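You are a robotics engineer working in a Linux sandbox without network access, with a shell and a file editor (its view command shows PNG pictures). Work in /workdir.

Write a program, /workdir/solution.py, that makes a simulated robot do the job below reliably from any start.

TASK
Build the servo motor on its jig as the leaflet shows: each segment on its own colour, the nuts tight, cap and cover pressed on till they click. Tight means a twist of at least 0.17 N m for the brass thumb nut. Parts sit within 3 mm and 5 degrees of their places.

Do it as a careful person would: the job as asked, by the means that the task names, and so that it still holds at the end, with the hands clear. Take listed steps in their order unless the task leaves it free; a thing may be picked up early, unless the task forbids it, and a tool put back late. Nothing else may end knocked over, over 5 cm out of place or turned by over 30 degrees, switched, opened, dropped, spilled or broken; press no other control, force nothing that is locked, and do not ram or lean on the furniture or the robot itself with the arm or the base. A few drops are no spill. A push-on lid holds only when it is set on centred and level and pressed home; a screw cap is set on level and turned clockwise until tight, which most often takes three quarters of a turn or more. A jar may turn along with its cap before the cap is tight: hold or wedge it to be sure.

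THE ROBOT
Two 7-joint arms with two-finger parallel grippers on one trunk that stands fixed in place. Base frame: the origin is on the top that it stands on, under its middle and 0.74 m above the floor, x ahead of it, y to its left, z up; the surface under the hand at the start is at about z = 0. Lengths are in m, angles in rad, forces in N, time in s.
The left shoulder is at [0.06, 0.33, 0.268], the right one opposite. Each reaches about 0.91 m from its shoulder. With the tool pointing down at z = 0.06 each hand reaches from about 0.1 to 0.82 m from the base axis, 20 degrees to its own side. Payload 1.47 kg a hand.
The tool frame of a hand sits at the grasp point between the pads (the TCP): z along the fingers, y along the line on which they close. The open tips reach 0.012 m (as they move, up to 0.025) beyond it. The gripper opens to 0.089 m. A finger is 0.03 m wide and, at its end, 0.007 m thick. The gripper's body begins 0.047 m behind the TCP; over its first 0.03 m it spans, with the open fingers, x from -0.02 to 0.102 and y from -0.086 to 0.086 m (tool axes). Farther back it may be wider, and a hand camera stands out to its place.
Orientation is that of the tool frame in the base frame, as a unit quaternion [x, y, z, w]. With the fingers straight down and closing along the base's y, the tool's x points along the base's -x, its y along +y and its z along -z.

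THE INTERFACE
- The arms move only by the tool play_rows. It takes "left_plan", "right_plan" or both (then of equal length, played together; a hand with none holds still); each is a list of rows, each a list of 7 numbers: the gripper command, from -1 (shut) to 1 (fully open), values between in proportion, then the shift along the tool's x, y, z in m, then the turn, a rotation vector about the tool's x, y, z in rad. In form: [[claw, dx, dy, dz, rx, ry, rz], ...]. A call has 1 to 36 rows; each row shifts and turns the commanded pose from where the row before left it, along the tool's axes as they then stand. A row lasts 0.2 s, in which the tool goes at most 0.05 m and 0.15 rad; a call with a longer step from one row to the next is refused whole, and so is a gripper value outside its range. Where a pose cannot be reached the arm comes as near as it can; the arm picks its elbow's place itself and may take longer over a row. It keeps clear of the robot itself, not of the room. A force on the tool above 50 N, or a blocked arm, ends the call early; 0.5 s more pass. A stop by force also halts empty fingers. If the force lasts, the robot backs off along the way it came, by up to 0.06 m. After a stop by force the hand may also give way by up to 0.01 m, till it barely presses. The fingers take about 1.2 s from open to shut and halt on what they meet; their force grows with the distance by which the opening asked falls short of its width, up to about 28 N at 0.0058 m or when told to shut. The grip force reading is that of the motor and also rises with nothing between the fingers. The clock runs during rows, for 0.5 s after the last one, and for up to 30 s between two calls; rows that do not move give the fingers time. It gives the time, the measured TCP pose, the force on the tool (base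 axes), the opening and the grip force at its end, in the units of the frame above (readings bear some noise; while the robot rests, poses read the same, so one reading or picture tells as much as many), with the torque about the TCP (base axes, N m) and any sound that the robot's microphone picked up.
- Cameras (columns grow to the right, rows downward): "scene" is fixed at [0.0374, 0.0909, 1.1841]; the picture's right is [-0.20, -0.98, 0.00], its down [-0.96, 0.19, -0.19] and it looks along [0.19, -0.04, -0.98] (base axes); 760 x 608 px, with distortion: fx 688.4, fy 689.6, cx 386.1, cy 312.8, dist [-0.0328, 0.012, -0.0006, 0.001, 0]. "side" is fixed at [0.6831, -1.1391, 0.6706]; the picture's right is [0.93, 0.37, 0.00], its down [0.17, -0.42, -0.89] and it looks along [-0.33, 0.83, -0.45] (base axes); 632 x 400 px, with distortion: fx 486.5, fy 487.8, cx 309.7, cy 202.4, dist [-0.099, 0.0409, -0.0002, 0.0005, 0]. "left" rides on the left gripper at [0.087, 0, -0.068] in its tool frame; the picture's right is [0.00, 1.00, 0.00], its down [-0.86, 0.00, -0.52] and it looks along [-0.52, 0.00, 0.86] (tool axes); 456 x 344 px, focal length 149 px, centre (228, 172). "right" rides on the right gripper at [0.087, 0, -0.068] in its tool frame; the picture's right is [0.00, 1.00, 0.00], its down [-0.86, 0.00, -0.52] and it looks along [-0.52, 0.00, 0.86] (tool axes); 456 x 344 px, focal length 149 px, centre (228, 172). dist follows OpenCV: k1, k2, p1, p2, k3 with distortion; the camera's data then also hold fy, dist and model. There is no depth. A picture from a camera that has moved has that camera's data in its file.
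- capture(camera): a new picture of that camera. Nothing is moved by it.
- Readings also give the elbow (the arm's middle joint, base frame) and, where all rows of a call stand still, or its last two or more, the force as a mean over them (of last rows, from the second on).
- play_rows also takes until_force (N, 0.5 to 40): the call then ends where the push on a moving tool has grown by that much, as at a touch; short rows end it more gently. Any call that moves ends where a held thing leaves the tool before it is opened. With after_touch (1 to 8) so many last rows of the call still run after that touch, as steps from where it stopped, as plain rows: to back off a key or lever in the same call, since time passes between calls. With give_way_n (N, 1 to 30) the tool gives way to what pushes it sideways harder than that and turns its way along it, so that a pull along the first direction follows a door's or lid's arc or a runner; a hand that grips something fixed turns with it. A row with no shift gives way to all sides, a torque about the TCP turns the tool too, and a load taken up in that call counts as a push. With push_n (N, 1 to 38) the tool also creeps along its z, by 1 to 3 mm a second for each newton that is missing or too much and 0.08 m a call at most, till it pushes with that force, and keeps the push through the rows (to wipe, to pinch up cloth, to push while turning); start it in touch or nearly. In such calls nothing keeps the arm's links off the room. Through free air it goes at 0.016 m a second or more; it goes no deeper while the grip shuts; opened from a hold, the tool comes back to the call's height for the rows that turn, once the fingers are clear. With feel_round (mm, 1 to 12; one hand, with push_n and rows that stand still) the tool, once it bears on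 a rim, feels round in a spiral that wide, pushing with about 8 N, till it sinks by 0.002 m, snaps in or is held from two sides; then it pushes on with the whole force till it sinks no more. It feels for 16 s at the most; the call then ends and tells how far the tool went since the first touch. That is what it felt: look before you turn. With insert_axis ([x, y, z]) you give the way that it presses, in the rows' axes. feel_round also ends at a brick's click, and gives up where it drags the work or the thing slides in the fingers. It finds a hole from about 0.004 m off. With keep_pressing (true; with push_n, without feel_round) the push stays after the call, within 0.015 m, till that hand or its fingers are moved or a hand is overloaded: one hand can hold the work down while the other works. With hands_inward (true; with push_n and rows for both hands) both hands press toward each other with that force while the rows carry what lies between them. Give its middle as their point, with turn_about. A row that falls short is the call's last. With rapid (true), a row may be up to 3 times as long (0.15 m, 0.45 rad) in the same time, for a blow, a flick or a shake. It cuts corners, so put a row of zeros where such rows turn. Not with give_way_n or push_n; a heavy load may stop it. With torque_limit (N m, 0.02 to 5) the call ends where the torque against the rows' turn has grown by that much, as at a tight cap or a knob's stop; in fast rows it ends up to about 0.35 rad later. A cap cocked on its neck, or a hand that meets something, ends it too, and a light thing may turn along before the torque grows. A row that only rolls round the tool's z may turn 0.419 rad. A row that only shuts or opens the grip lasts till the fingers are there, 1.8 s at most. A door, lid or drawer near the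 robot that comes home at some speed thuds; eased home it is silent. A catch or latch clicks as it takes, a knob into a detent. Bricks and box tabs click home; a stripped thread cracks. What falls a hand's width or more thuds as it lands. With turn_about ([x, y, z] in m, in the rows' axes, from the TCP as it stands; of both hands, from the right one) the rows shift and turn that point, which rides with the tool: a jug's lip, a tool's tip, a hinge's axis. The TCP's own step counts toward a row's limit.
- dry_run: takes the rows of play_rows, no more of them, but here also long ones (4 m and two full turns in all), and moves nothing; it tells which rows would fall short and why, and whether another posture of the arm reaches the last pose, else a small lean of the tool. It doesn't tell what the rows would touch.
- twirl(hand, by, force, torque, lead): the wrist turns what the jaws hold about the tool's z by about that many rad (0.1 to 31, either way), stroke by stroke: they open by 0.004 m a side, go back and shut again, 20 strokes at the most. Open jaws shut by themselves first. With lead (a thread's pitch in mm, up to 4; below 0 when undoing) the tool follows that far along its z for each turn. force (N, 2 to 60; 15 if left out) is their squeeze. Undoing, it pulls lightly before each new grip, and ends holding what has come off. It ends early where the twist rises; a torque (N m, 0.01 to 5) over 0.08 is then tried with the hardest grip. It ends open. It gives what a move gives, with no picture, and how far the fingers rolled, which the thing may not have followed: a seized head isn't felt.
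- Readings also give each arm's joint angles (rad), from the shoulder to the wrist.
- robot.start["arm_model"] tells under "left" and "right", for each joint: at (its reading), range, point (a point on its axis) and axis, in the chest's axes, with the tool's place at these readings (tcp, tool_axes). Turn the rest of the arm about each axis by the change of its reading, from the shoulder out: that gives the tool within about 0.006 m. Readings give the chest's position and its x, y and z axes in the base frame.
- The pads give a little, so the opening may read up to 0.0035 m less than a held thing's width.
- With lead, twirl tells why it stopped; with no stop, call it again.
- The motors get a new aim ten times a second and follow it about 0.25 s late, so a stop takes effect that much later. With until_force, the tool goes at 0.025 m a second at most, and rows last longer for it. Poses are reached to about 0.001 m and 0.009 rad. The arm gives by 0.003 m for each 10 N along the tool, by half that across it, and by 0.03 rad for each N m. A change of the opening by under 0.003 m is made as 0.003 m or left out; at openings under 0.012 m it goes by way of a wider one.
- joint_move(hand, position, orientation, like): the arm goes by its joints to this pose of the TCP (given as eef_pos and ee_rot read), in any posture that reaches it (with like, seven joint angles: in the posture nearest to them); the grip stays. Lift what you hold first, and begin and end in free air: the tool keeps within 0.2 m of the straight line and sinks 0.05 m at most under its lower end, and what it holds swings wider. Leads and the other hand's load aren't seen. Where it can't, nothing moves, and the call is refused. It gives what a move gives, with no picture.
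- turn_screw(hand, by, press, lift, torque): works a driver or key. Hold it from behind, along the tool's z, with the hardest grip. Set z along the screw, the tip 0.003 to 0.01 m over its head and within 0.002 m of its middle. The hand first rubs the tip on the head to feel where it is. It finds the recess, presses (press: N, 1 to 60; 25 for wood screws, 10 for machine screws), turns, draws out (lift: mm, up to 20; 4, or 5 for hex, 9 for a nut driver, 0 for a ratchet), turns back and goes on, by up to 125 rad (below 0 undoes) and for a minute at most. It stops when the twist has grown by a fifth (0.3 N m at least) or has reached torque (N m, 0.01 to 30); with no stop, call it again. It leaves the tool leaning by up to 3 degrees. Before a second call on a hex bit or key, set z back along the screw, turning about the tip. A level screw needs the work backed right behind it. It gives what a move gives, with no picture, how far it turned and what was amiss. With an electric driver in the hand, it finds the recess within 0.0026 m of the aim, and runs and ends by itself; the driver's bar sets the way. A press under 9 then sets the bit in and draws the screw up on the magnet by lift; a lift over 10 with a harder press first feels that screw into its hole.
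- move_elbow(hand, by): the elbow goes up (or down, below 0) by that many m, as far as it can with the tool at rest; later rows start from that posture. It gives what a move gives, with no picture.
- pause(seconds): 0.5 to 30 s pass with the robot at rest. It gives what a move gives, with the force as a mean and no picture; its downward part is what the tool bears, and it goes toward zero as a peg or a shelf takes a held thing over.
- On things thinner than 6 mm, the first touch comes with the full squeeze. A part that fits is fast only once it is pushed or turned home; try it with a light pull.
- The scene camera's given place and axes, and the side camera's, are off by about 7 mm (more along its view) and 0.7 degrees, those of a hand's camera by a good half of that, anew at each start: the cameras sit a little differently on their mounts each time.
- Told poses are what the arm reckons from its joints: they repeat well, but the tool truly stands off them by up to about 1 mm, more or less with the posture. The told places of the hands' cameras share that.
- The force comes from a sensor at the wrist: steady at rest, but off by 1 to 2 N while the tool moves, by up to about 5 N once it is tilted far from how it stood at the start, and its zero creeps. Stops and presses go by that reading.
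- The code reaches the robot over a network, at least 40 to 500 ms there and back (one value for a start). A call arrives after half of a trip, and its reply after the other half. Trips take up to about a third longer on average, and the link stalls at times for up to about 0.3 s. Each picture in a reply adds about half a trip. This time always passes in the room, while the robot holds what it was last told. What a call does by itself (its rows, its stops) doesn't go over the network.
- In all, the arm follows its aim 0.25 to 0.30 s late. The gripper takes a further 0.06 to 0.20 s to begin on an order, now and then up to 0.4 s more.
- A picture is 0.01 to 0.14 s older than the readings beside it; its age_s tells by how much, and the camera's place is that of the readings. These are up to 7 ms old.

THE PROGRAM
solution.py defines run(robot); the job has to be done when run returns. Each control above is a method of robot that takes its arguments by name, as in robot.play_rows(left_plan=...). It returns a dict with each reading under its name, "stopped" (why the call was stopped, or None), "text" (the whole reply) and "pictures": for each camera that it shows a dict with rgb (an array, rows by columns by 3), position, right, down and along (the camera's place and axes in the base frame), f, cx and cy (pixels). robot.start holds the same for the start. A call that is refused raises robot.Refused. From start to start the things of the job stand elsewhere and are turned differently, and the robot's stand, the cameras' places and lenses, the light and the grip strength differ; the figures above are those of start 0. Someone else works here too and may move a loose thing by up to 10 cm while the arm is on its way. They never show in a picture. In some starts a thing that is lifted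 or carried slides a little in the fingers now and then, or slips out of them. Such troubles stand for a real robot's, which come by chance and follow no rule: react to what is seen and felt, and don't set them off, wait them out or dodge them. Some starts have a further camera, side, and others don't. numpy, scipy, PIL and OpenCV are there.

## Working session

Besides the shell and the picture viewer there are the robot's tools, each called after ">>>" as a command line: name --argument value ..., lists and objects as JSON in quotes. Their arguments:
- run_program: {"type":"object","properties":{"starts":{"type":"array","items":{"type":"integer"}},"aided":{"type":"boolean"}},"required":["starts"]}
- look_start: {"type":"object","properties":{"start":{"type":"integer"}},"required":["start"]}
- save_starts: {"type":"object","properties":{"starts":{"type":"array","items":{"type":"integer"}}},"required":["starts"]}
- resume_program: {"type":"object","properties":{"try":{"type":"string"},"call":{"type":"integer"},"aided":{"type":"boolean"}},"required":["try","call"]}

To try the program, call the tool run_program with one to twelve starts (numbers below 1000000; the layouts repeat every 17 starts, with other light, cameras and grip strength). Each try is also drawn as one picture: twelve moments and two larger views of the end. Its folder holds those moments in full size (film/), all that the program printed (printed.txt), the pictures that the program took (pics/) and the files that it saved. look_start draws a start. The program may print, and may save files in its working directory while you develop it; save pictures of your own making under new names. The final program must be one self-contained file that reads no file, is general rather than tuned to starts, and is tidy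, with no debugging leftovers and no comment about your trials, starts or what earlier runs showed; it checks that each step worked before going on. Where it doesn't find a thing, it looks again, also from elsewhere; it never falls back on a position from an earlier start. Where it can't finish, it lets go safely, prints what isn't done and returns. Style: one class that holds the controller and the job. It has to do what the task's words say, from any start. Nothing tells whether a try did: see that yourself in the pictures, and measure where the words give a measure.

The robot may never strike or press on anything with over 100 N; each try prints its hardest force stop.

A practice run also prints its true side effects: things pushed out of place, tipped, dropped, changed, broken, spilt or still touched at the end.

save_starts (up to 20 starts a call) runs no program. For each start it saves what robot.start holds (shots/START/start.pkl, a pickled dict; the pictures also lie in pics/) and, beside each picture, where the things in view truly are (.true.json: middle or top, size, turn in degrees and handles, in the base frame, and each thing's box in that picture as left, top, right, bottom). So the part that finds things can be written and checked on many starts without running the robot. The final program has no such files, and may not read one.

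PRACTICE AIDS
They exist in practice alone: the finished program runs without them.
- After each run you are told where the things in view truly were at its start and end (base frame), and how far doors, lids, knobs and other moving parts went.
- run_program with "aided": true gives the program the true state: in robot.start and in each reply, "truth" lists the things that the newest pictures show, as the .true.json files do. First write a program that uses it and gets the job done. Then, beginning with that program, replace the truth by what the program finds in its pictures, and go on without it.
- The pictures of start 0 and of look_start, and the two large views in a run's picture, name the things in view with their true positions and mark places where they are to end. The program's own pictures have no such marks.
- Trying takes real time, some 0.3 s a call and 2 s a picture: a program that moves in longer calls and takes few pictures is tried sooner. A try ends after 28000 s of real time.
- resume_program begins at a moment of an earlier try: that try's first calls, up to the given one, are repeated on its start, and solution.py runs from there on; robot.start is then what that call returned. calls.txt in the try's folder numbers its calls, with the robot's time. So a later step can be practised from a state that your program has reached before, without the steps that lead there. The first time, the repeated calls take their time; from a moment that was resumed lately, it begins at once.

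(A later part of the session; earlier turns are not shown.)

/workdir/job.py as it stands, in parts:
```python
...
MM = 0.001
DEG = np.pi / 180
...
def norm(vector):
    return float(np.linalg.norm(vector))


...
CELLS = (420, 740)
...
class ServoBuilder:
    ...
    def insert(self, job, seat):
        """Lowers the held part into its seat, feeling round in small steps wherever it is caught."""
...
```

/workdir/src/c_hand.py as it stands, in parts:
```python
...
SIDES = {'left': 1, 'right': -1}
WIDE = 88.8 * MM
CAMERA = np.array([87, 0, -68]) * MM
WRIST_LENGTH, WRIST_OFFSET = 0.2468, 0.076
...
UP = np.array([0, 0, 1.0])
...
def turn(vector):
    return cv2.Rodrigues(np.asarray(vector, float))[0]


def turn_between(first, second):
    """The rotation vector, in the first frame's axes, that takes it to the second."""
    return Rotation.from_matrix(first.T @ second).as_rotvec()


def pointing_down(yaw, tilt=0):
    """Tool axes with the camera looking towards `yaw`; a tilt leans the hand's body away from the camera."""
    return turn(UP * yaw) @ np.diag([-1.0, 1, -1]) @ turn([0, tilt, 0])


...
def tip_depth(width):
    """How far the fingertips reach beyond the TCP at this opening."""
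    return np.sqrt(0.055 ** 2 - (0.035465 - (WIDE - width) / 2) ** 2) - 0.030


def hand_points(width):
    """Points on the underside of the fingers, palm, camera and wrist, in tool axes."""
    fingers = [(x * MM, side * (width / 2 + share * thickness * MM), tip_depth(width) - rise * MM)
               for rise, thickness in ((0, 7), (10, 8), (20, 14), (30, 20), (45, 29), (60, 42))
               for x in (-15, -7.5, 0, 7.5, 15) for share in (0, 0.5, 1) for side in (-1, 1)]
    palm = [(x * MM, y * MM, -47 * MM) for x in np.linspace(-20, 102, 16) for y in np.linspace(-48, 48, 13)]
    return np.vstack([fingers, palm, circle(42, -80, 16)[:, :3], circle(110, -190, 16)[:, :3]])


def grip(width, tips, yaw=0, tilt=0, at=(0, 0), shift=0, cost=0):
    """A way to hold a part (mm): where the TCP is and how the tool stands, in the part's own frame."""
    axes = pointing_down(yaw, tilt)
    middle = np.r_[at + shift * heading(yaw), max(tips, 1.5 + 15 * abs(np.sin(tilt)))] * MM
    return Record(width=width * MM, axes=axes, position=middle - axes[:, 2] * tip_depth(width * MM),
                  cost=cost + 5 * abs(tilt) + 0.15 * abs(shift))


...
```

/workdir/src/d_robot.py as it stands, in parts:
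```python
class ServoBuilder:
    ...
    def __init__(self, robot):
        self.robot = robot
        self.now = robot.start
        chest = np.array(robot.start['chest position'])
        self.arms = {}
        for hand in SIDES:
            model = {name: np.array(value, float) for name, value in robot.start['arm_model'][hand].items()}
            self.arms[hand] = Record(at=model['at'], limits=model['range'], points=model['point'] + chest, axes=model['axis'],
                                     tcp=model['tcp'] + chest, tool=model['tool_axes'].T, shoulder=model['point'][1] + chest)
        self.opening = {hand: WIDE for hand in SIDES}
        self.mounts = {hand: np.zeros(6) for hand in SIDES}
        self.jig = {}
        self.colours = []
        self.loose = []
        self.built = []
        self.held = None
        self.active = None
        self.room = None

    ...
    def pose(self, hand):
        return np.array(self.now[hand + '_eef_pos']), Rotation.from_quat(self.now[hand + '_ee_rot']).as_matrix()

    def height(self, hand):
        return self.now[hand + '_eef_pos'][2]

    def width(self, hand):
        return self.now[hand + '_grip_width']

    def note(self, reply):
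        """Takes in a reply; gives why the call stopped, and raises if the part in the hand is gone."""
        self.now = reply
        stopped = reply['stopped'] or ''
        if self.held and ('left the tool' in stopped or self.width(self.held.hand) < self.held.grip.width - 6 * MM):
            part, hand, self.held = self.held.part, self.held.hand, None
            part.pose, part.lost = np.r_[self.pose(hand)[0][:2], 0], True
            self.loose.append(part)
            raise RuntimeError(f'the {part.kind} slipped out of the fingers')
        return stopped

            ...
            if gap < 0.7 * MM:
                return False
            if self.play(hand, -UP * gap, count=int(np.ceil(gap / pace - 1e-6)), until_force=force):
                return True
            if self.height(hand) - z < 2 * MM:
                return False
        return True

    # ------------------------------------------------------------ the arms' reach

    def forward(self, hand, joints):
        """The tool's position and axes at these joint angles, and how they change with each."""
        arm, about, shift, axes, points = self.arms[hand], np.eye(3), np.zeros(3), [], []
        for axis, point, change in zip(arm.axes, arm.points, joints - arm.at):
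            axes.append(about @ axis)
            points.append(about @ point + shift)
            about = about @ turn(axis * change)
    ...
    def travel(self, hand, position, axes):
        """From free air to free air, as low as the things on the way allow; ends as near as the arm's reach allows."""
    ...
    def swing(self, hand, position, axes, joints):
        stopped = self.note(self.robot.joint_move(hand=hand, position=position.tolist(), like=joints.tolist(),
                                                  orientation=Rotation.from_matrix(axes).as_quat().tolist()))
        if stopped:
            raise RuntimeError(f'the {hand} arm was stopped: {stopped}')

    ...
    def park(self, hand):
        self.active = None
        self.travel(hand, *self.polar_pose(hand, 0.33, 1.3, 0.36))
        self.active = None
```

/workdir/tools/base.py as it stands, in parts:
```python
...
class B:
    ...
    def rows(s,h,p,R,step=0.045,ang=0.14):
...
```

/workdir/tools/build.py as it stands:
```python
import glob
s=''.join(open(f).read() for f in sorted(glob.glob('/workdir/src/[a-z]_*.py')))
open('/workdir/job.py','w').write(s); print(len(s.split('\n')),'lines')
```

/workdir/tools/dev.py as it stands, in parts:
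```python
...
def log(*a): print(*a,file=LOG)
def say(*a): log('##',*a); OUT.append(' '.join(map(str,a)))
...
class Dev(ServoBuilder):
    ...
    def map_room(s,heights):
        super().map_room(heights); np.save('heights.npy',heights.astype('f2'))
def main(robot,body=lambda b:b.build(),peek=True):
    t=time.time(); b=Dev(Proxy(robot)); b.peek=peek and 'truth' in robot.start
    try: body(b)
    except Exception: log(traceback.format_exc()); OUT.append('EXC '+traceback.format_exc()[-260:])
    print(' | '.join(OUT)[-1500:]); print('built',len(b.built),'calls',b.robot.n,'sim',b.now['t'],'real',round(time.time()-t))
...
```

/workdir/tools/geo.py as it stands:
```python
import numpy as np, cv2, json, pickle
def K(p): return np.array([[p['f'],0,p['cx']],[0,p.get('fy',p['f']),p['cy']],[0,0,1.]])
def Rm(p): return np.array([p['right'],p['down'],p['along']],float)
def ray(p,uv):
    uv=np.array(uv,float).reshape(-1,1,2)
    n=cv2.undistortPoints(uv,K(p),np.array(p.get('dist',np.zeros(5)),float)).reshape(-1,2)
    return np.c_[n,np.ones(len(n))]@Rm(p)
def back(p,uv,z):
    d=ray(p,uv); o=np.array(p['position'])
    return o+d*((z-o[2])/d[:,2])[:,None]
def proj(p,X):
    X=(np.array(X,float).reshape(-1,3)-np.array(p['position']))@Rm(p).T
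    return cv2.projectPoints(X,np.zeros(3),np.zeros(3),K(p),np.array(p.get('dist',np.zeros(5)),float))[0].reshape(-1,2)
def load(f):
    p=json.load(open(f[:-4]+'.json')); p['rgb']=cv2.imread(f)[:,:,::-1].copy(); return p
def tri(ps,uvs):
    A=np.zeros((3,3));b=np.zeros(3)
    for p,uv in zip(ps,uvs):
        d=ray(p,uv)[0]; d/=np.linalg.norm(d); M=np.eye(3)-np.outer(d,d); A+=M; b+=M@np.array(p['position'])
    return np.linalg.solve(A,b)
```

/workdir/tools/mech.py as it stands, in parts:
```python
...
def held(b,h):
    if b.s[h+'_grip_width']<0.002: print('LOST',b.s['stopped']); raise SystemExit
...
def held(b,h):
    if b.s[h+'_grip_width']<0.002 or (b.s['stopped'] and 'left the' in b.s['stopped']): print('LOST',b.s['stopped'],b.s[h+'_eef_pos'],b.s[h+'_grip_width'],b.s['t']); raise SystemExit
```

```bash
cd /workdir && cat src/f_job.py; cat tools/dev.py
```

```text
    # ------------------------------------------------------------ choosing a grip

    def seat_pose(self, hand, job, yaw):
        x, y, turned = self.jig[hand]
        return np.r_[(x, y) + turn(UP * turned)[:2, :2] @ job.at, turned + yaw]

    def choose(self, parts, grips, seats, foot):
        """The cheapest way to take one of the parts and hold it at one of the seats (poses by hand), or None."""
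        best = None
        for hold, part, hand in itertools.product(sorted(grips, key=lambda hold: hold.cost), parts, SIDES):
            if best and hold.cost > best.cost:
                break
            model, spare = SHAPES[part.kind], 0.2 * (hand != self.active)
            blocks = self.obstacles(without=part)
            turns = np.arange(0, 2 * np.pi - 0.01, model.period) if model.period else ANY_YAW
            take, turned = min((self.awkwardness(hand, *hold_pose(hold, part.pose + (0, 0, angle), part.foot), hold.width + 10 * MM, blocks), angle)
                               for angle in turns)
            if take + hold.cost >= (best.cost if best else np.inf):
                continue
            blocks = self.obstacles(without=part, motor=foot == 0)
            put, seat = min(((self.awkwardness(hand, *hold_pose(hold, seat, foot), hold.width + 6 * MM, blocks), seat) for seat in seats[hand]),
                            key=lambda option: option[0])
            cost = hold.cost + take + put + spare
            if cost < (best.cost if best else np.inf):
                best = Record(cost=cost, hand=hand, part=part, grip=hold, turned=turned, seat=seat)
        return best

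    def plan(self, parts, job):
        return self.choose(parts, job.grips, {hand: [self.seat_pose(hand, job, yaw) for yaw in job.yaws] for hand in SIDES}, job.release)

    def free_spots(self, near, without=None):
        """A few open places on the mat that suit both arms, the best first."""
        spots = GRID[::7, ::7].reshape(-1, 2)
        reach = np.array([np.linalg.norm(spots - arm.shoulder[:2], axis=1) for arm in self.arms.values()])
        spots = spots[(reach.min(0) > 0.25) & (reach.max(0) < 0.62)]
        room = np.minimum(gaps_beside(self.obstacles(without), spots).min(1), self.room[tuple(cell_of(spots).T)][:, 0])
        return spots[np.argsort(0.05 * np.linalg.norm(spots - near, axis=1) - np.minimum(room, 0.11))[:12:4]]

    def plan_relay(self, parts, job):
        """A way to move one of the parts to an open place from which it can be brought to the jig, or None."""
        options = []
        for part in parts:
            model, home = SHAPES[part.kind], part.pose
            for spot, yaw in itertools.product(self.free_spots(home[:2], part), np.arange(0, model.period or 1, 45 * DEG)[:8 if model.period else 1]):
                part.pose = np.r_[spot, yaw]
                onward = self.plan([part], job)
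                options += [(onward.cost, part, part.pose)] if onward else []
            part.pose = home
        ways = []
        for cost, part, pose in sorted(options, key=lambda option: option[0])[:4]:
            seats = [pose + (0, 0, angle) for angle in (np.arange(0, 6.2, SHAPES[part.kind].period) if SHAPES[part.kind].period else ANY_YAW)]
            way = self.choose([part], bench_grips(part.kind), dict.fromkeys(SIDES, seats), 0)
            if way:
                way.cost += cost + 3
                ways.append(way)
        return min(ways, key=lambda way: way.cost, default=None)

    # ------------------------------------------------------------ taking and putting

    def take(self, way):
        """Closes the fingers on a part whose exact pose is known, and lifts it."""
        hand, part, hold = way.hand, way.part, way.grip
        pose = part.pose + (0, 0, way.turned)
        position, axes = hold_pose(hold, pose, part.foot)
        self.set_opening(hand, hold.width + 10 * MM)
        above = self.hover(hand, position, axes)
        self.travel(hand, above, axes)
        self.steady(hand, above - UP * 8 * MM, axes)
        if self.lower(hand, position[2] + 2 * MM, force=6, pace=4 * MM):
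            part.lost = True
            raise RuntimeError(f'the fingers met something on their way down to the {part.kind}')
        self.steady(hand, position, axes, drop=1.2 * MM)
        width = self.set_opening(hand, hold.width - 1.5 * MM if part.kind == 'seal' else 0)
        if abs(width - hold.width + MM) > 3.5 * MM:
            self.set_opening(hand, hold.width + 10 * MM)
            part.lost = True
            raise RuntimeError(f'the fingers did not close on the {part.kind}')
        miss = (self.pose(hand)[0] - position) @ axes * (1, 0, 1)
        self.loose = [other for other in self.loose if other is not part]
        self.held = Record(hand=hand, part=part, grip=Record(width=hold.width, axes=hold.axes, position=hold.position + hold.axes @ miss))
        self.rise(hand)

    def bring_over(self, seat, entry):
        """Carries the held part to just above the height at which it may first touch."""
        hand = self.held.hand
        position, axes = hold_pose(self.held.grip, seat, entry + 3 * MM)
        above = self.hover(hand, position + UP * 6 * MM, axes)
        self.travel(hand, above, axes)
        if above[2] > position[2] + 15 * MM:
            self.steady(hand, above - UP * 6 * MM, axes)
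            if self.lower(hand, position[2] + 5 * MM, force=5, pace=4 * MM):
                return
        self.steady(hand, position, axes)

    def foot_height(self):
        return self.height(self.held.hand) - self.held.grip.position[2]

    def let_go(self, parts, seat, foot):
        """Opens the fingers a little and enters the part in a list at its new place."""
        held, self.held = self.held, None
        self.set_opening(held.hand, held.grip.width + 6 * MM)
        held.part.pose, held.part.foot = seat, foot
        parts.append(held.part)

    def put_down(self, seat):
        hand = self.held.hand
        self.bring_over(seat, 2 * MM)
        self.lower(hand, self.held.grip.position[2] - 3 * MM, force=3, pace=1.5 * MM)
        self.let_go(self.loose, seat, 0)
        self.rise(hand)

    def fetch(self, job):
        """Ends holding a part for this step, by way of an open place if no hand can bring it straight; gives its seat."""
        for _ in range(6):
            parts = self.candidates(job.kind)
            for looked in range(4):
                way = self.plan(parts, job)
                if not way or way.cost > 7:
                    ways = [way for way in (way, self.plan_relay(parts, job)) if way]
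                    way = min(ways, key=lambda way: way.cost, default=None)
                if not way:
                    raise RuntimeError(f'no hand can take the {job.kind}')
                if way.part.seen_by == way.hand:
                    break
                self.inspect(way.hand, way.part, yaw_of(hold_pose(way.grip, way.part.pose + (0, 0, way.turned))[1]))
                way.part.seen_by, parts = way.hand, [way.part]
            way.part.seen_by = None
            self.take(way)
            if norm(way.seat[:2] - self.jig[way.hand][:2]) < 80 * MM:
                return way.seat
            self.put_down(way.seat)
        raise RuntimeError(f'no hand can bring the {job.kind} to the jig')

    def insert(self, job, seat):
        """Lowers the held part into its seat, feeling round in small steps wherever it is caught."""
        hand, hold = self.held.hand, self.held.grip
        position, axes = hold_pose(hold, seat, job.release)
        self.bring_over(seat, job.entry)
        beyond = 2.5 * MM if job.release == job.foot else 0
        for offset in PROBES:
            if offset != (0, 0):
                self.move(hand, self.pose(hand)[0] + UP * 3 * MM)
                self.steady(hand, np.r_[position[:2] + offset, self.height(hand) - MM], axes, drop=MM)
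            self.lower(hand, position[2] - beyond, pace=1.8 * MM)
            if self.foot_height() < job.release + 2 * MM:
                return
        raise RuntimeError(f'the {job.kind} does not go into its place')

    def feel_top(self, hand, job, seat, force=4):
        """The height of the part's foot, from where the fingertips meet its top."""
        top, width = SHAPES[job.kind].top, job.felt * MM
        here, axes = self.pose(hand)
        clear = max(job.release, job.foot + 6 * MM) + top + 8 * MM + tip_depth(width)
        self.move(hand, np.r_[here[:2], max(clear, here[2])])
        self.set_opening(hand, width)
        spot = here[:2] if job.kind == 'housing' else seat[:2]
        self.move(hand, np.r_[spot, clear], pointing_down(yaw_of(axes)))
        self.lower(hand, job.foot + top + tip_depth(width) - 3 * MM - force * 0.3 * MM, force)
        return self.height(hand) - tip_depth(width) - top

    def fit(self, job):
        """One try at one step."""
        seat = self.fetch(job)
        hand = self.held.hand
        self.insert(job, seat)
        if job.press:
            for force in (10, 20, 30):
                self.lower(hand, self.height(hand) - 12 * MM, force, pace=MM)
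                if 'snap' in self.now['text'] or 'click' in self.now['text']:
                    break
        self.let_go(self.built, seat, job.foot)
        if job.felt is not None:
            foot = self.feel_top(hand, job, seat, 10)
            print('felt', job.kind, round((foot - job.foot) / MM, 1))
        self.rise(hand)

    def spin(self, hand, angle, torque=0.07):
        """Turns the nut between the fingers clockwise by so much, or until it takes this twist; tells whether it did."""
        while angle > 0.5:
            stopped = self.note(self.robot.twirl(hand=hand, by=angle, torque=torque, lead=1.0))
            self.opening[hand] = self.width(hand)
            angle -= abs(self.now['fingers rolled'])
            print('twirl', self.now['fingers rolled'], self.now['strokes'], stopped)
            if 'twist' in stopped or 'too hard' in stopped:
                return True
            if 'nothing' in stopped or self.now['fingers rolled'] == 0:
                raise RuntimeError('the fingers found no nut to turn')
        return False

    def tighten(self):
        nuts = [part for part in self.built if part.kind == 'nut']
        for angle, torque in ((28, 0.07), (25, 0.22), (6, 0.22)):
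            for nut in nuts:
                hold = grip(24, 4)
                _, hand, yaw = min((self.awkwardness(hand, *hold_pose(hold, np.r_[nut.pose[:2], yaw], nut.foot), 36 * MM, self.obstacles(nut))
                                    + (hand != self.active), hand, yaw) for hand in SIDES for yaw in ANY_YAW)
                rod = min(RODS, key=lambda rod: norm(self.jig[hand][:2] + 54 * MM * heading(rod + self.jig[hand][2]) - nut.pose[:2]))
                position, axes = hold_pose(hold, np.r_[self.jig[hand][:2] + 54 * MM * heading(rod + self.jig[hand][2]), yaw], nut.foot)
                self.set_opening(hand, 34 * MM)
                above = self.hover(hand, position, axes)
                self.travel(hand, above, axes)
                self.steady(hand, above - UP * 8 * MM, axes)
                self.lower(hand, position[2], force=6, pace=4 * MM)
                self.spin(hand, angle, torque)
                nut.foot = max(0.105, self.height(hand) - hold.position[2])
                self.rise(hand)

    def recover(self):
        """Back to empty hands in free air."""
        if self.active:
            self.rise(self.active)
        if self.held:
            self.put_down(np.r_[self.free_spots(self.pose(self.active)[0][:2])[0], yaw_of(self.pose(self.active)[1]) - yaw_of(self.held.grip.axes)])

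    def do(self, job):
        for attempt in range(4):
            try:
                return self.fit(job)
            except (RuntimeError, self.robot.Refused) as trouble:
                print(f'{job.kind}: {trouble}')
                self.recover()
        raise RuntimeError(f'the {job.kind} could not be fitted')

    def segment_step(self, pocket, filled):
        grips = segment_grips((pocket - 1) % 6 in filled, (pocket + 1) % 6 in filled, 1 if pocket % 2 else -1)
        return step(self.colours[pocket] + ' segment', grips, 28, 34, 32 * heading(POCKETS[pocket]), POCKETS[pocket:pocket + 1])

    def segment_steps(self):
        """The segments in turn round the jig, ending at the pocket whose segment is easiest to hold aslant."""
        def cost(pocket):
            job = self.segment_step(pocket, range(6))
            way = self.plan(self.candidates(job.kind), job)
            return way.cost if way else np.inf

        last = min(range(6), key=cost)
        order = [(last + 1 + k) % 6 for k in range(6)]
        return [self.segment_step(pocket, order[:k]) for k, pocket in enumerate(order)]

    def build(self):
        self.get_bearings()
        between_rods = np.arange(6) * 60 * DEG
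        self.do(step('bearing', grips_across(32, 5, shifts=(0, 4, -4)), 28, 34, release=30, felt=0))
        for job in self.segment_steps():
            self.do(job)
        self.do(step('ring', grips_across(80, 2, shifts=(0,)), 75, 79, yaws=between_rods))
        self.do(step('rotor', grips_across(12, 78, shifts=(0,)), 29, 85))
        self.do(step('housing', grips_across(7, 58, tilts=(0,), shifts=(0,), at=(0, 43.3)), 28, 85, yaws=between_rods[::2] - 30 * DEG, release=56, felt=0))
        self.do(step('bearing', grips_across(32, 2), 92, 168, release=98, felt=15))
        self.do(step('shield', grips_across(38.7, 17, yaws=np.arange(8) * 15 * DEG, shifts=(0,)), 92, 168, yaws=RODS))
        for rod in RODS:
            self.do(step('nut', grips_across(24, 3), 111.5, 117, 54 * heading(rod), rod + np.array([0, np.pi])))
        self.tighten()
        self.do(step('seal', grips_across(26, 4), 114, 168, release=117, felt=15))
        self.do(step('spacer', grips_across(18, 3), 126, 168))
        self.do(step('pulley', grips_across(34.8, 8), 136, 168))
        self.do(step('cover', grips_across(40, 6, yaws=(0,), tilts=(0, -0.2), shifts=(0,)), 31, 36, (-67.3, 0), (0,), press=1))
        self.do(step('cap', grips_across(15.6, 5), 160, 168, press=1))
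        self.park(self.active)


def run(robot):
    ServoBuilder(robot).build()
"""dev wrapper: logs calls and (aided) truth comparisons"""
import sys,time,json,pickle,traceback,re
sys.path[:0]=['/workdir','/workdir/tools']
import numpy as np, cv2, shutil
shutil.copy('/workdir/job.py','job_used.py')
import job
from job import *
np.set_printoptions(precision=1,suppress=True,linewidth=220)
LOG=open('log.txt','w',buffering=1); OUT=[]
def log(*a): print(*a,file=LOG)
def say(*a): log('##',*a); OUT.append(' '.join(map(str,a)))
job.print=say
NAME={'bearing':'bearing','yellow':'yellow segment','green':'green segment','red stator':'red segment','bus ring':'ring','housing':'housing','rotor':'rotor','shield':'shield','seal':'seal','spacer':'spacer','pulley':'pulley','nut':'nut','cover':'cover','cap':'cap'}
def kind(n): return next((v for k,v in NAME.items() if k in n),n)
def tpose(t):
    k=kind(t['name']); c=np.array(t['centre'][:2]); y=t['yaw']*DEG
    if k=='shield': y+=np.pi/2; c=c-0.0087*heading(y)
    if k=='cover': y+=np.pi/2
    return np.r_[c,y]
class Proxy:
    def __init__(s,r): s.r=r; s.start=r.start; s.Refused=r.Refused; s.n=0; s.truth=[]
    def __getattr__(s,name):
        f=getattr(s.r,name)
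        def g(**k):
            s.n+=1
            try: o=f(**k)
            except s.r.Refused as e: log(s.n,name,'REFUSED',e,{a:np.round(b,3).tolist() if a!='hand' else b for a,b in k.items() if 'plan' not in a}); raise
            if name=='capture':
                t=o.get('truth',[]); s.truth=t['things'] if isinstance(t,dict) else t; s.pic=o['pictures']; log(s.n,'capture',k['camera']); return o
            if name=='dry_run': log(s.n,name,o['text']); return o
            h=k.get('hand') or ('left' if 'left_plan' in k else 'right')
            R=Rotation.from_quat(o[h+'_ee_rot']).as_matrix()
            ex=[l for l in o['text'].split('\n') if not l.startswith(('left','right','chest','t:','stops so','stopped'))]
            log(s.n,f"t={o['t']:.0f}",name[:5],h[0],np.array(o[h+'_eef_pos'])*1000,f"y={yaw_of(R)/DEG:.0f} w={o[h+'_grip_width']*1000:.1f} F={o[h+'_wrist_force']}",
                {a:b for a,b in k.items() if a in('until_force','push_n','feel_round','by','torque')} or '',np.round(o[h+'_joint angles'],1).tolist() if name=='joint_move' else '',re.sub(r'; the commanded.*|stopped in | \((left|right) hand\)','',o['stopped'] or '').replace('the force on the tool changed by as much as was asked','TOUCH'),*ex)
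            return o
        return g
class Dev(ServoBuilder):
    peek=True; n=0
    def true(s,k,near,hand=None,name=None):
        if hand:
            p=s.robot.capture(camera=hand)['pictures'][hand]
            if name: s.save(p,name,hand)
        c=[t for t in s.robot.truth if kind(t['name'])==k]
        return min(c,key=lambda t:norm(np.array(t['centre'][:len(near)])-near)) if c else None
    def save(s,p,name,hand):
        name=f'{s.robot.n:04d}_{name}'.replace(' ','_'); cv2.imwrite(name+'.png',p['rgb'][:,:,::-1])
        P,R=s.pose(hand); j={k:(x.tolist() if hasattr(x,'tolist') else x) for k,x in p.items() if k!='rgb'}|dict(tcp=P.tolist(),axes=R.tolist(),mount=s.mounts[hand].tolist(),hand=hand,truth=s.robot.truth,width=s.width(hand),jig=s.jig[hand].tolist() if hand in s.jig else None)
        if s.held: j|=dict(kind=s.held.part.kind,gp=s.held.grip.position.tolist(),ga=s.held.grip.axes.tolist())
        json.dump(j,open(name+'.json','w'))
    def look(s,hand):
        v=super().look(hand); s.save(s.robot.pic[hand],'look',hand); return v
    def get_bearings(s):
        super().get_bearings()
        log('## jig',{h:(j*[1000,1000,1/DEG]) for h,j in s.jig.items()},{h:m*1000 for h,m in s.mounts.items()},s.colours,len(s.loose),'parts')
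    def inspect(s,hand,part,yaw):
        p0=part.pose.copy()
        try: super().inspect(hand,part,yaw)
        finally:
            t=s.true(part.kind,part.pose[:2])
            if t: log('## inspect',part.kind,hand,'shift',(part.pose-p0)[:2]*1000,'err',(part.pose-tpose(t))[:2]*1000,round(wrap(part.pose[2]-tpose(t)[2])/DEG,1) if SHAPES[part.kind].period else '',t['tilt'])
    def inhand(s,tag):
        h=s.held.hand; P,R=s.pose(h); k=s.held.part.kind; g=s.held.grip
        c=P+R@((np.array([0,0,SHAPES[k].top/2])-g.position)@g.axes)
        t=s.true(k,c,h,tag+'_'+k)
        if t:
            e=(np.r_[tpose(t)[:2],t['centre'][2]]-c)@R*1000; log('##',tag,k,'inhand err',e,'tilt',t['tilt'])
            if norm(e)>2.2 or t['tilt']>2: OUT.append(f"[{tag} {k} {e} tilt {t['tilt']}]")
    def take(s,way):
        log('## take',way.part.kind,way.hand,'cost',round(way.cost,1),'gripcost',round(way.grip.cost,1),'seat',way.seat*[1000,1000,1/DEG])
        super().take(way)
        if s.peek: s.inhand('lifted')
    def bring_over(s,seat,entry):
        super().bring_over(seat,entry)
        if s.peek: s.inhand('over')
    def put_down(s,seat):
        OUT.append(f'[put down {s.held.part.kind}]'); super().put_down(seat)
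    def fit(s,j):
        log('## ==== STEP',j.kind,'call',s.robot.n); 
        try: pickle.dump({k:v for k,v in s.__dict__.items() if k not in('robot','room','now')},open(f'state_{s.robot.n:04d}.pkl','wb'))
        except Exception as e: log('nopickle',e)
        super().fit(j)
        if s.peek:
            p=s.built[-1]; t=s.true(p.kind,np.r_[p.pose[:2],p.foot],s.active,'done_'+p.kind)
            if t:
                e=(tpose(t)-p.pose)[:2]*1000; dz=(t['foot_top_z'][0]-j.foot)*1000; log('## done',j.kind,e,'dz',round(dz),'tilt',t['tilt'])
                if norm(e)>2.5 or (abs(dz)>1.5 and j.kind!='nut') or t['tilt']>2: OUT.append(f"[done {j.kind} {e} dz {dz:.0f} tilt {t['tilt']}]")
    def map_room(s,heights):
        super().map_room(heights); np.save('heights.npy',heights.astype('f2'))
def main(robot,body=lambda b:b.build(),peek=True):
    t=time.time(); b=Dev(Proxy(robot)); b.peek=peek and 'truth' in robot.start
    try: body(b)
    except Exception: log(traceback.format_exc()); OUT.append('EXC '+traceback.format_exc()[-260:])
    print(' | '.join(OUT)[-1500:]); print('built',len(b.built),'calls',b.robot.n,'sim',b.now['t'],'real',round(time.time()-t))
def restore(b,d,n):
    st=pickle.load(open(f'/workdir/runs/{d}/state_{n:04d}.pkl','rb')); b.__dict__.update(st); b.map_room(np.load(f'/workdir/runs/{d}/heights.npy').astype('f4')); b.robot.n=n
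```

```bash
cd /workdir && ls runs | tail -12; ls runs/014*/ | head -20; grep -n "bearing" runs/014*/*.py 2>/dev/null | head; sed -n 1,60p runs/014*/calls.txt | cut -c1-200 | head -5; grep -n "TOUCH\|limit" runs/030_start1/log.txt | head -8; cat tools/off.py
```

```text
020_start0
021_start0
022_start0
023_start0
024_start0
025_start0
026_start0
027_start0
028_start0
029_start0
030_start1
031_start1
calls.txt
film
film.png
pics
printed.txt
r3.json
r3.png
s0a.json
s0a.png
s0b.json
s0b.png
s0d.json
s0d.png
s1a.json
s1a.png
s1b.json
s1b.png
s1d.json
s1d.png
s2a.json
10:        t=b.truth(h,'bearing',near)
14:    b.seat(h,*grasp(JIG,0,0.032,0.034),0.003,tag='bearing')
16:    b.show('bearing')
1 3.7 s joint_move
2 5.5 s joint_move
3 5.6 s capture
4 7.2 s play_rows
5 13.7 s joint_move
102:97 t=150 play_ l [340.4 150.9  82.4] y=90 w=31.9 F=[-0.6, 0.1, -0.1] {'until_force': 5}  row 14: TOUCH
105:99 t=151 play_ l [340.8 150.7  82.1] y=90 w=31.9 F=[-0.6, 0.0, 0.1] {'until_force': 4}  row 3: TOUCH
111:105 t=156 play_ l [341.8 150.   82.8] y=90 w=31.9 F=[-1.7, 0.6, 0.3] {'until_force': 4}  row 3: TOUCH
117:111 t=162 play_ l [340.3 151.4  82. ] y=90 w=31.9 F=[-0.7, 0.0, -0.7] {'until_force': 4}  row 4: TOUCH
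123:117 t=167 play_ l [340.1 151.5  81.8] y=90 w=31.9 F=[-1.6, 0.2, 0.4] {'until_force': 4}  row 4: TOUCH
129:123 t=172 play_ l [339.5 151.5  81.4] y=90 w=31.9 F=[-1.4, 0.4, 0.3] {'until_force': 4}  row 3: TOUCH
135:129 t=177 play_ l [339.5 150.4  81.7] y=90 w=31.9 F=[-1.9, 0.5, 0.4] {'until_force': 4}  row 4: TOUCH
141:135 t=182 play_ l [340.9 150.4  81.7] y=90 w=31.9 F=[-3.2, 1.1, 1.7] {'until_force': 4}  row 3: TOUCH
import sys,glob,re,json,time; sys.path[:0]=['/workdir','/workdir/tools']
import numpy as np, cv2
from geo import load
import job
from job import *
np.set_printoptions(precision=1,suppress=True,linewidth=200)
NAME={'bearing':'bearing','yellow':'yellow segment','green':'green segment','red stator':'red segment','ring':'ring','housing':'housing','rotor':'rotor','shield':'shield','seal':'seal','spacer':'spacer','pulley':'pulley','nut':'nut','cover':'cover','cap':'cap'}
def kind(n): return next((v for k,v in NAME.items() if k in n),n)
def tpose(t):
    k=kind(t['name']); c=np.array(t['centre'][:2]); y=t['yaw']*DEG
    if k=='shield': y+=np.pi/2; c=c-0.0087*heading(y)
    return np.r_[c,y]
def truth(lay):
    out=[]
    for f in glob.glob(f'/workdir/shots/{lay}/pics/*.true.json'):
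        for t in json.load(open(f))['things']:
            k,p=kind(t['name']),tpose(t)
            if not any(k==a and norm(p[:2]-b[:2])<0.003 for a,b in out): out.append((k,p))
    return out
SETS=sorted([(int(re.findall(r'start(\d+)',d)[0])%17,d) for d in glob.glob('/workdir/runs/00[89]_*')])
def views(d):
    m={h:np.zeros(6) for h in('left','right')}
    return m,{h:[make_view(load(f'{d}/{h}{k}.png'),m[h]) for k in range(8)] for h in m}
```

```bash
cd /workdir && python3 - <<'E'
import re
p='src/c_hand.py'; s=open(p).read()
old=s[s.index("    fingers = [(x * MM, side"):s.index("    palm = [(x * MM")]
new='''    fingers = [(x * MM, side * (width / 2 + out * MM), tip_depth(width) - MM * np.interp(out, *FINGER))
               for out in np.arange(0, 43, 3.5) for x in range(-15, 16, 5) for side in (-1, 1)]
'''
s=s.replace(old,new)
s=s.replace("CAMERA = np","FINGER = (7, 8, 14, 20, 29, 42), (0, 10, 20, 30, 45, 60)\nCAMERA = np")
open(p,'w').write(s)

p='src/d_robot.py'; s=open(p).read()
s=s.replace("        self.opening = {hand: WIDE for hand in SIDES}\n","        self.aims = {hand: self.pose(hand) for hand in SIDES}\n        self.opening = {hand: WIDE for hand in SIDES}\n") if "self.opening = {hand" in s else s
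old=s[s.index("    def note(self, reply):"):s.index("    # ------------------------------------------------------------ the arms' reach")]
new='''    def note(self, hand, reply, aim=None):
        """Takes in the reply to a move towards an aim; gives why it stopped, and raises if the part in the hand is gone."""
        self.now = reply
        stopped = reply['stopped'] or ''
        if aim is None or stopped and 'as was asked' not in stopped:
            aim = self.pose(hand)
        elif stopped:
            start, way = self.aims[hand][0], aim[0] - self.aims[hand][0]
            aim = start + way * ((self.pose(hand)[0] - start) @ way) / (way @ way), aim[1]
        self.aims[hand] = aim
        if self.held and ('left the tool' in stopped or self.width(self.held.hand) < self.held.grip.width - 6 * MM):
            part, self.held = self.held.part, None
            part.pose, part.lost = np.r_[self.pose(hand)[0][:2], 0], True
            self.loose.append(part)
            raise RuntimeError(f'the {part.kind} slipped out of the fingers')
        return stopped

    def play(self, hand, shift=np.zeros(3), roll=np.zeros(3), count=1, **options):
        """Shifts the tool (base axes) and turns it (its own axes) in equal rows."""
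        claw, (position, axes), rows = float(np.clip(2 * self.opening[hand] / WIDE - 1, -1, 1)), self.aims[hand], []
        for _ in range(count):
            rows.append([claw, *(axes.T @ shift / count).tolist(), *(roll / count).tolist()])
            axes = axes @ turn(roll / count)
        aim = None if 'push_n' in options else (position + shift, axes)
        return self.note(hand, self.robot.play_rows(**{hand + '_plan': rows}, **options), aim)

    def set_opening(self, hand, width):
        self.opening[hand] = min(width, WIDE)
        self.play(hand)
        return self.width(hand)

    def move(self, hand, position, axes=None, pace=30 * MM):
        """A straight move through free air."""
        here, stand = self.aims[hand]
        roll = np.zeros(3) if axes is None else turn_between(stand, axes)
        count = int(min(36, max(1, np.ceil(norm(position - here) / pace), np.ceil(norm(roll) / 0.12))))
        stopped = self.play(hand, position - here, roll, count)
        if stopped or norm(self.pose(hand)[0] - position) > 6 * MM:
            raise RuntimeError(f'the {hand} hand did not get where it should: {stopped or "out of reach"}')

    def lower(self, hand, z, force=4, pace=2 * MM):
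        """Straight down to this height; tells whether it met something on the way."""
        while (gap := min(self.aims[hand][0][2] - z, 36 * pace)) > 0.1 * MM:
            if self.play(hand, -UP * gap, count=int(np.ceil(gap / pace - 1e-6)), until_force=force):
                return True
        return False

'''
s=s.replace(old,new)
s=s.replace('''        stopped = self.note(self.robot.joint_move(hand=hand, position=position.tolist(), like=joints.tolist(),
                                                  orientation=Rotation.from_matrix(axes).as_quat().tolist()))''','''        reply = self.robot.joint_move(hand=hand, position=position.tolist(), like=joints.tolist(),
                                      orientation=Rotation.from_matrix(axes).as_quat().tolist())
        stopped = self.note(hand, reply, (position, axes))''')
open(p,'w').write(s)
p='src/c_hand.py'; s=open(p).read()
if 'self.aims' not in s and 'self.opening = {hand' in s:
    s=s.replace("        self.opening = {hand: WIDE for hand in SIDES}\n","        self.aims = {hand: self.pose(hand) for hand in SIDES}\n        self.opening = {hand: WIDE for hand in SIDES}\n"); open(p,'w').write(s)
E
grep -n "self.aims = " src/*.py; python3 tools/build.py
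cat > solution.py <<'E'
import sys; sys.path.insert(0,'/workdir/tools'); import dev
from dev import *
def body(b):
    b.map_room(np.zeros(CELLS,'f4')); b.jig={h:np.array([.340,.150,0]) for h in SIDES}
    b.move('left',np.r_[b.pose('left')[0][:2],.36]); b.move('right',np.r_[b.pose('right')[0][:2],.36]); b.park('right')
    h='left'
    for w in (32,40):
      b.set_opening(h,w*MM)
      for yaw in (120,135,165,180,195,225,240):
        ax=pointing_down(yaw*DEG); td=tip_depth(w*MM)
        b.travel(h,np.array([.340,.150,.16]),ax)
        b.lower(h,.036+td,force=4,pace=4*MM)
        say(w,yaw,'tipz',round((b.height(h)-td)/MM,1),'aim-meas',(b.aims[h][0]-b.pose(h)[0])/MM)
        b.move(h,np.array([.340,.150,.16])); log('back',(b.aims[h][0]-b.pose(h)[0])/MM)
    # out of reach behaviour
    b.travel(h,np.array([.70,.33,.25]),pointing_down(np.pi))
    b.play(h,np.array([.12,0,0]),count=6); log(b.now['text']); 
    b.play(h,np.array([-.12,0,0]),count=6); log(b.now['text'])
def run(robot): dev.main(robot,body)
E
```

```text
src/d_robot.py:15:        self.aims = {hand: self.pose(hand) for hand in SIDES}
1115 lines
```

>>> run_program --starts '[1]'

```text
start 1: the program ran to its end; ended at 142 s after 54 calls; force stops 0; side effects: none; picture: runs/032_start1/film.png
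truly, at the start (base frame, m): motor bearing middle [0.415, 0.511, 0.005], turned 90.0 degrees; motor bearing middle [0.149, 0.433, 0.005], turned 52.0 degrees; yellow stator segment middle [0.256, 0.605, 0.026], turned -27.0 degrees; green stator segment middle [0.319, 0.46, 0.026], turned -93.0 degrees; red stator segment middle [0.386, 0.264, 0.026], turned -166.0 degrees; yellow stator segment middle [0.258, 0.251, 0.026], turned 132.0 degrees; green stator segment middle [0.341, 0.56, 0.026], turned 105.0 degrees; red stator segment middle [0.308, 0.315, 0.026], turned -146.0 degrees; orange bus ring middle [0.583, 0.515, 0.005], turned -129.0 degrees; blue stator housing middle [0.121, -0.12, 0.034], turned -114.0 degrees; servo rotor middle [0.274, -0.052, 0.07], turned -87.0 degrees; front shield middle [0.571, -0.186, 0.014], turned -148.0 degrees; brown lip seal middle [0.247, -0.371, 0.005], turned 78.0 degrees; black shaft spacer middle [0.241, 0.089, 0.005], turned 29.0 degrees; toothed pulley middle [0.365, -0.288, 0.011], turned -151.0 degrees; brass thumb nut middle [0.433, 0.058, 0.007], turned 83.0 degrees
truly, at the end (base frame, m): motor bearing middle [0.415, 0.511, 0.005], turned 90.0 degrees; motor bearing middle [0.149, 0.433, 0.005], turned 52.0 degrees; yellow stator segment middle [0.256, 0.605, 0.026], turned -27.0 degrees; green stator segment middle [0.319, 0.46, 0.026], turned -93.0 degrees; red stator segment middle [0.386, 0.264, 0.026], turned -166.0 degrees; yellow stator segment middle [0.258, 0.251, 0.026], turned 132.0 degrees; green stator segment middle [0.341, 0.56, 0.026], turned 105.0 degrees; red stator segment middle [0.308, 0.315, 0.026], turned -146.0 degrees; orange bus ring middle [0.583, 0.515, 0.005], turned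 -129.0 degrees; blue stator housing middle [0.121, -0.12, 0.034], turned -114.0 degrees; servo rotor middle [0.274, -0.052, 0.07], turned -87.0 degrees; front shield middle [0.571, -0.186, 0.014], turned -148.0 degrees; brown lip seal middle [0.247, -0.371, 0.005], turned 78.0 degrees; black shaft spacer middle [0.241, 0.089, 0.005], turned 29.0 degrees; toothed pulley middle [0.365, -0.288, 0.011], turned -151.0 degrees; brass thumb nut middle [0.433, 0.058, 0.007], turned 83.0 degrees
32 120 tipz 35.4 aim-meas [ 0.1 -0.3  0.6] | 32 135 tipz 35.8 aim-meas [-0.2  0.1  0.2] | 32 165 tipz 35.4 aim-meas [0.5 0.1 0.6] | 32 180 tipz 35.5 aim-meas [ 0.  -0.2  0.5] | 32 195 tipz 35.4 aim-meas [ 0.  -0.3  0.6] | 32 225 tipz 35.3 aim-meas [ 0.3 -0.2  0.7] | 32 240 tipz 37.4 aim-meas [0.2 0.5 0. ] | 40 120 tipz 35.7 aim-meas [-0.3 -0.3  0.3] | 40 135 tipz 35.1 aim-meas [ 0.  -0.2  0.9] | 40 165 tipz 34.9 aim-meas [-0.1 -0.1  1.1] | 40 180 tipz 34.6 aim-meas [0.  0.1 1.4] | 40 195 tipz 34.8 aim-meas [-0.1  0.   1.2] | 40 225 tipz 34.3 aim-meas [-0.1  0.   1.7] | 40 240 tipz 38.2 aim-meas [ 0.1  0.2 -0. ]
built 0 calls 54 sim 141.5 real 78
```

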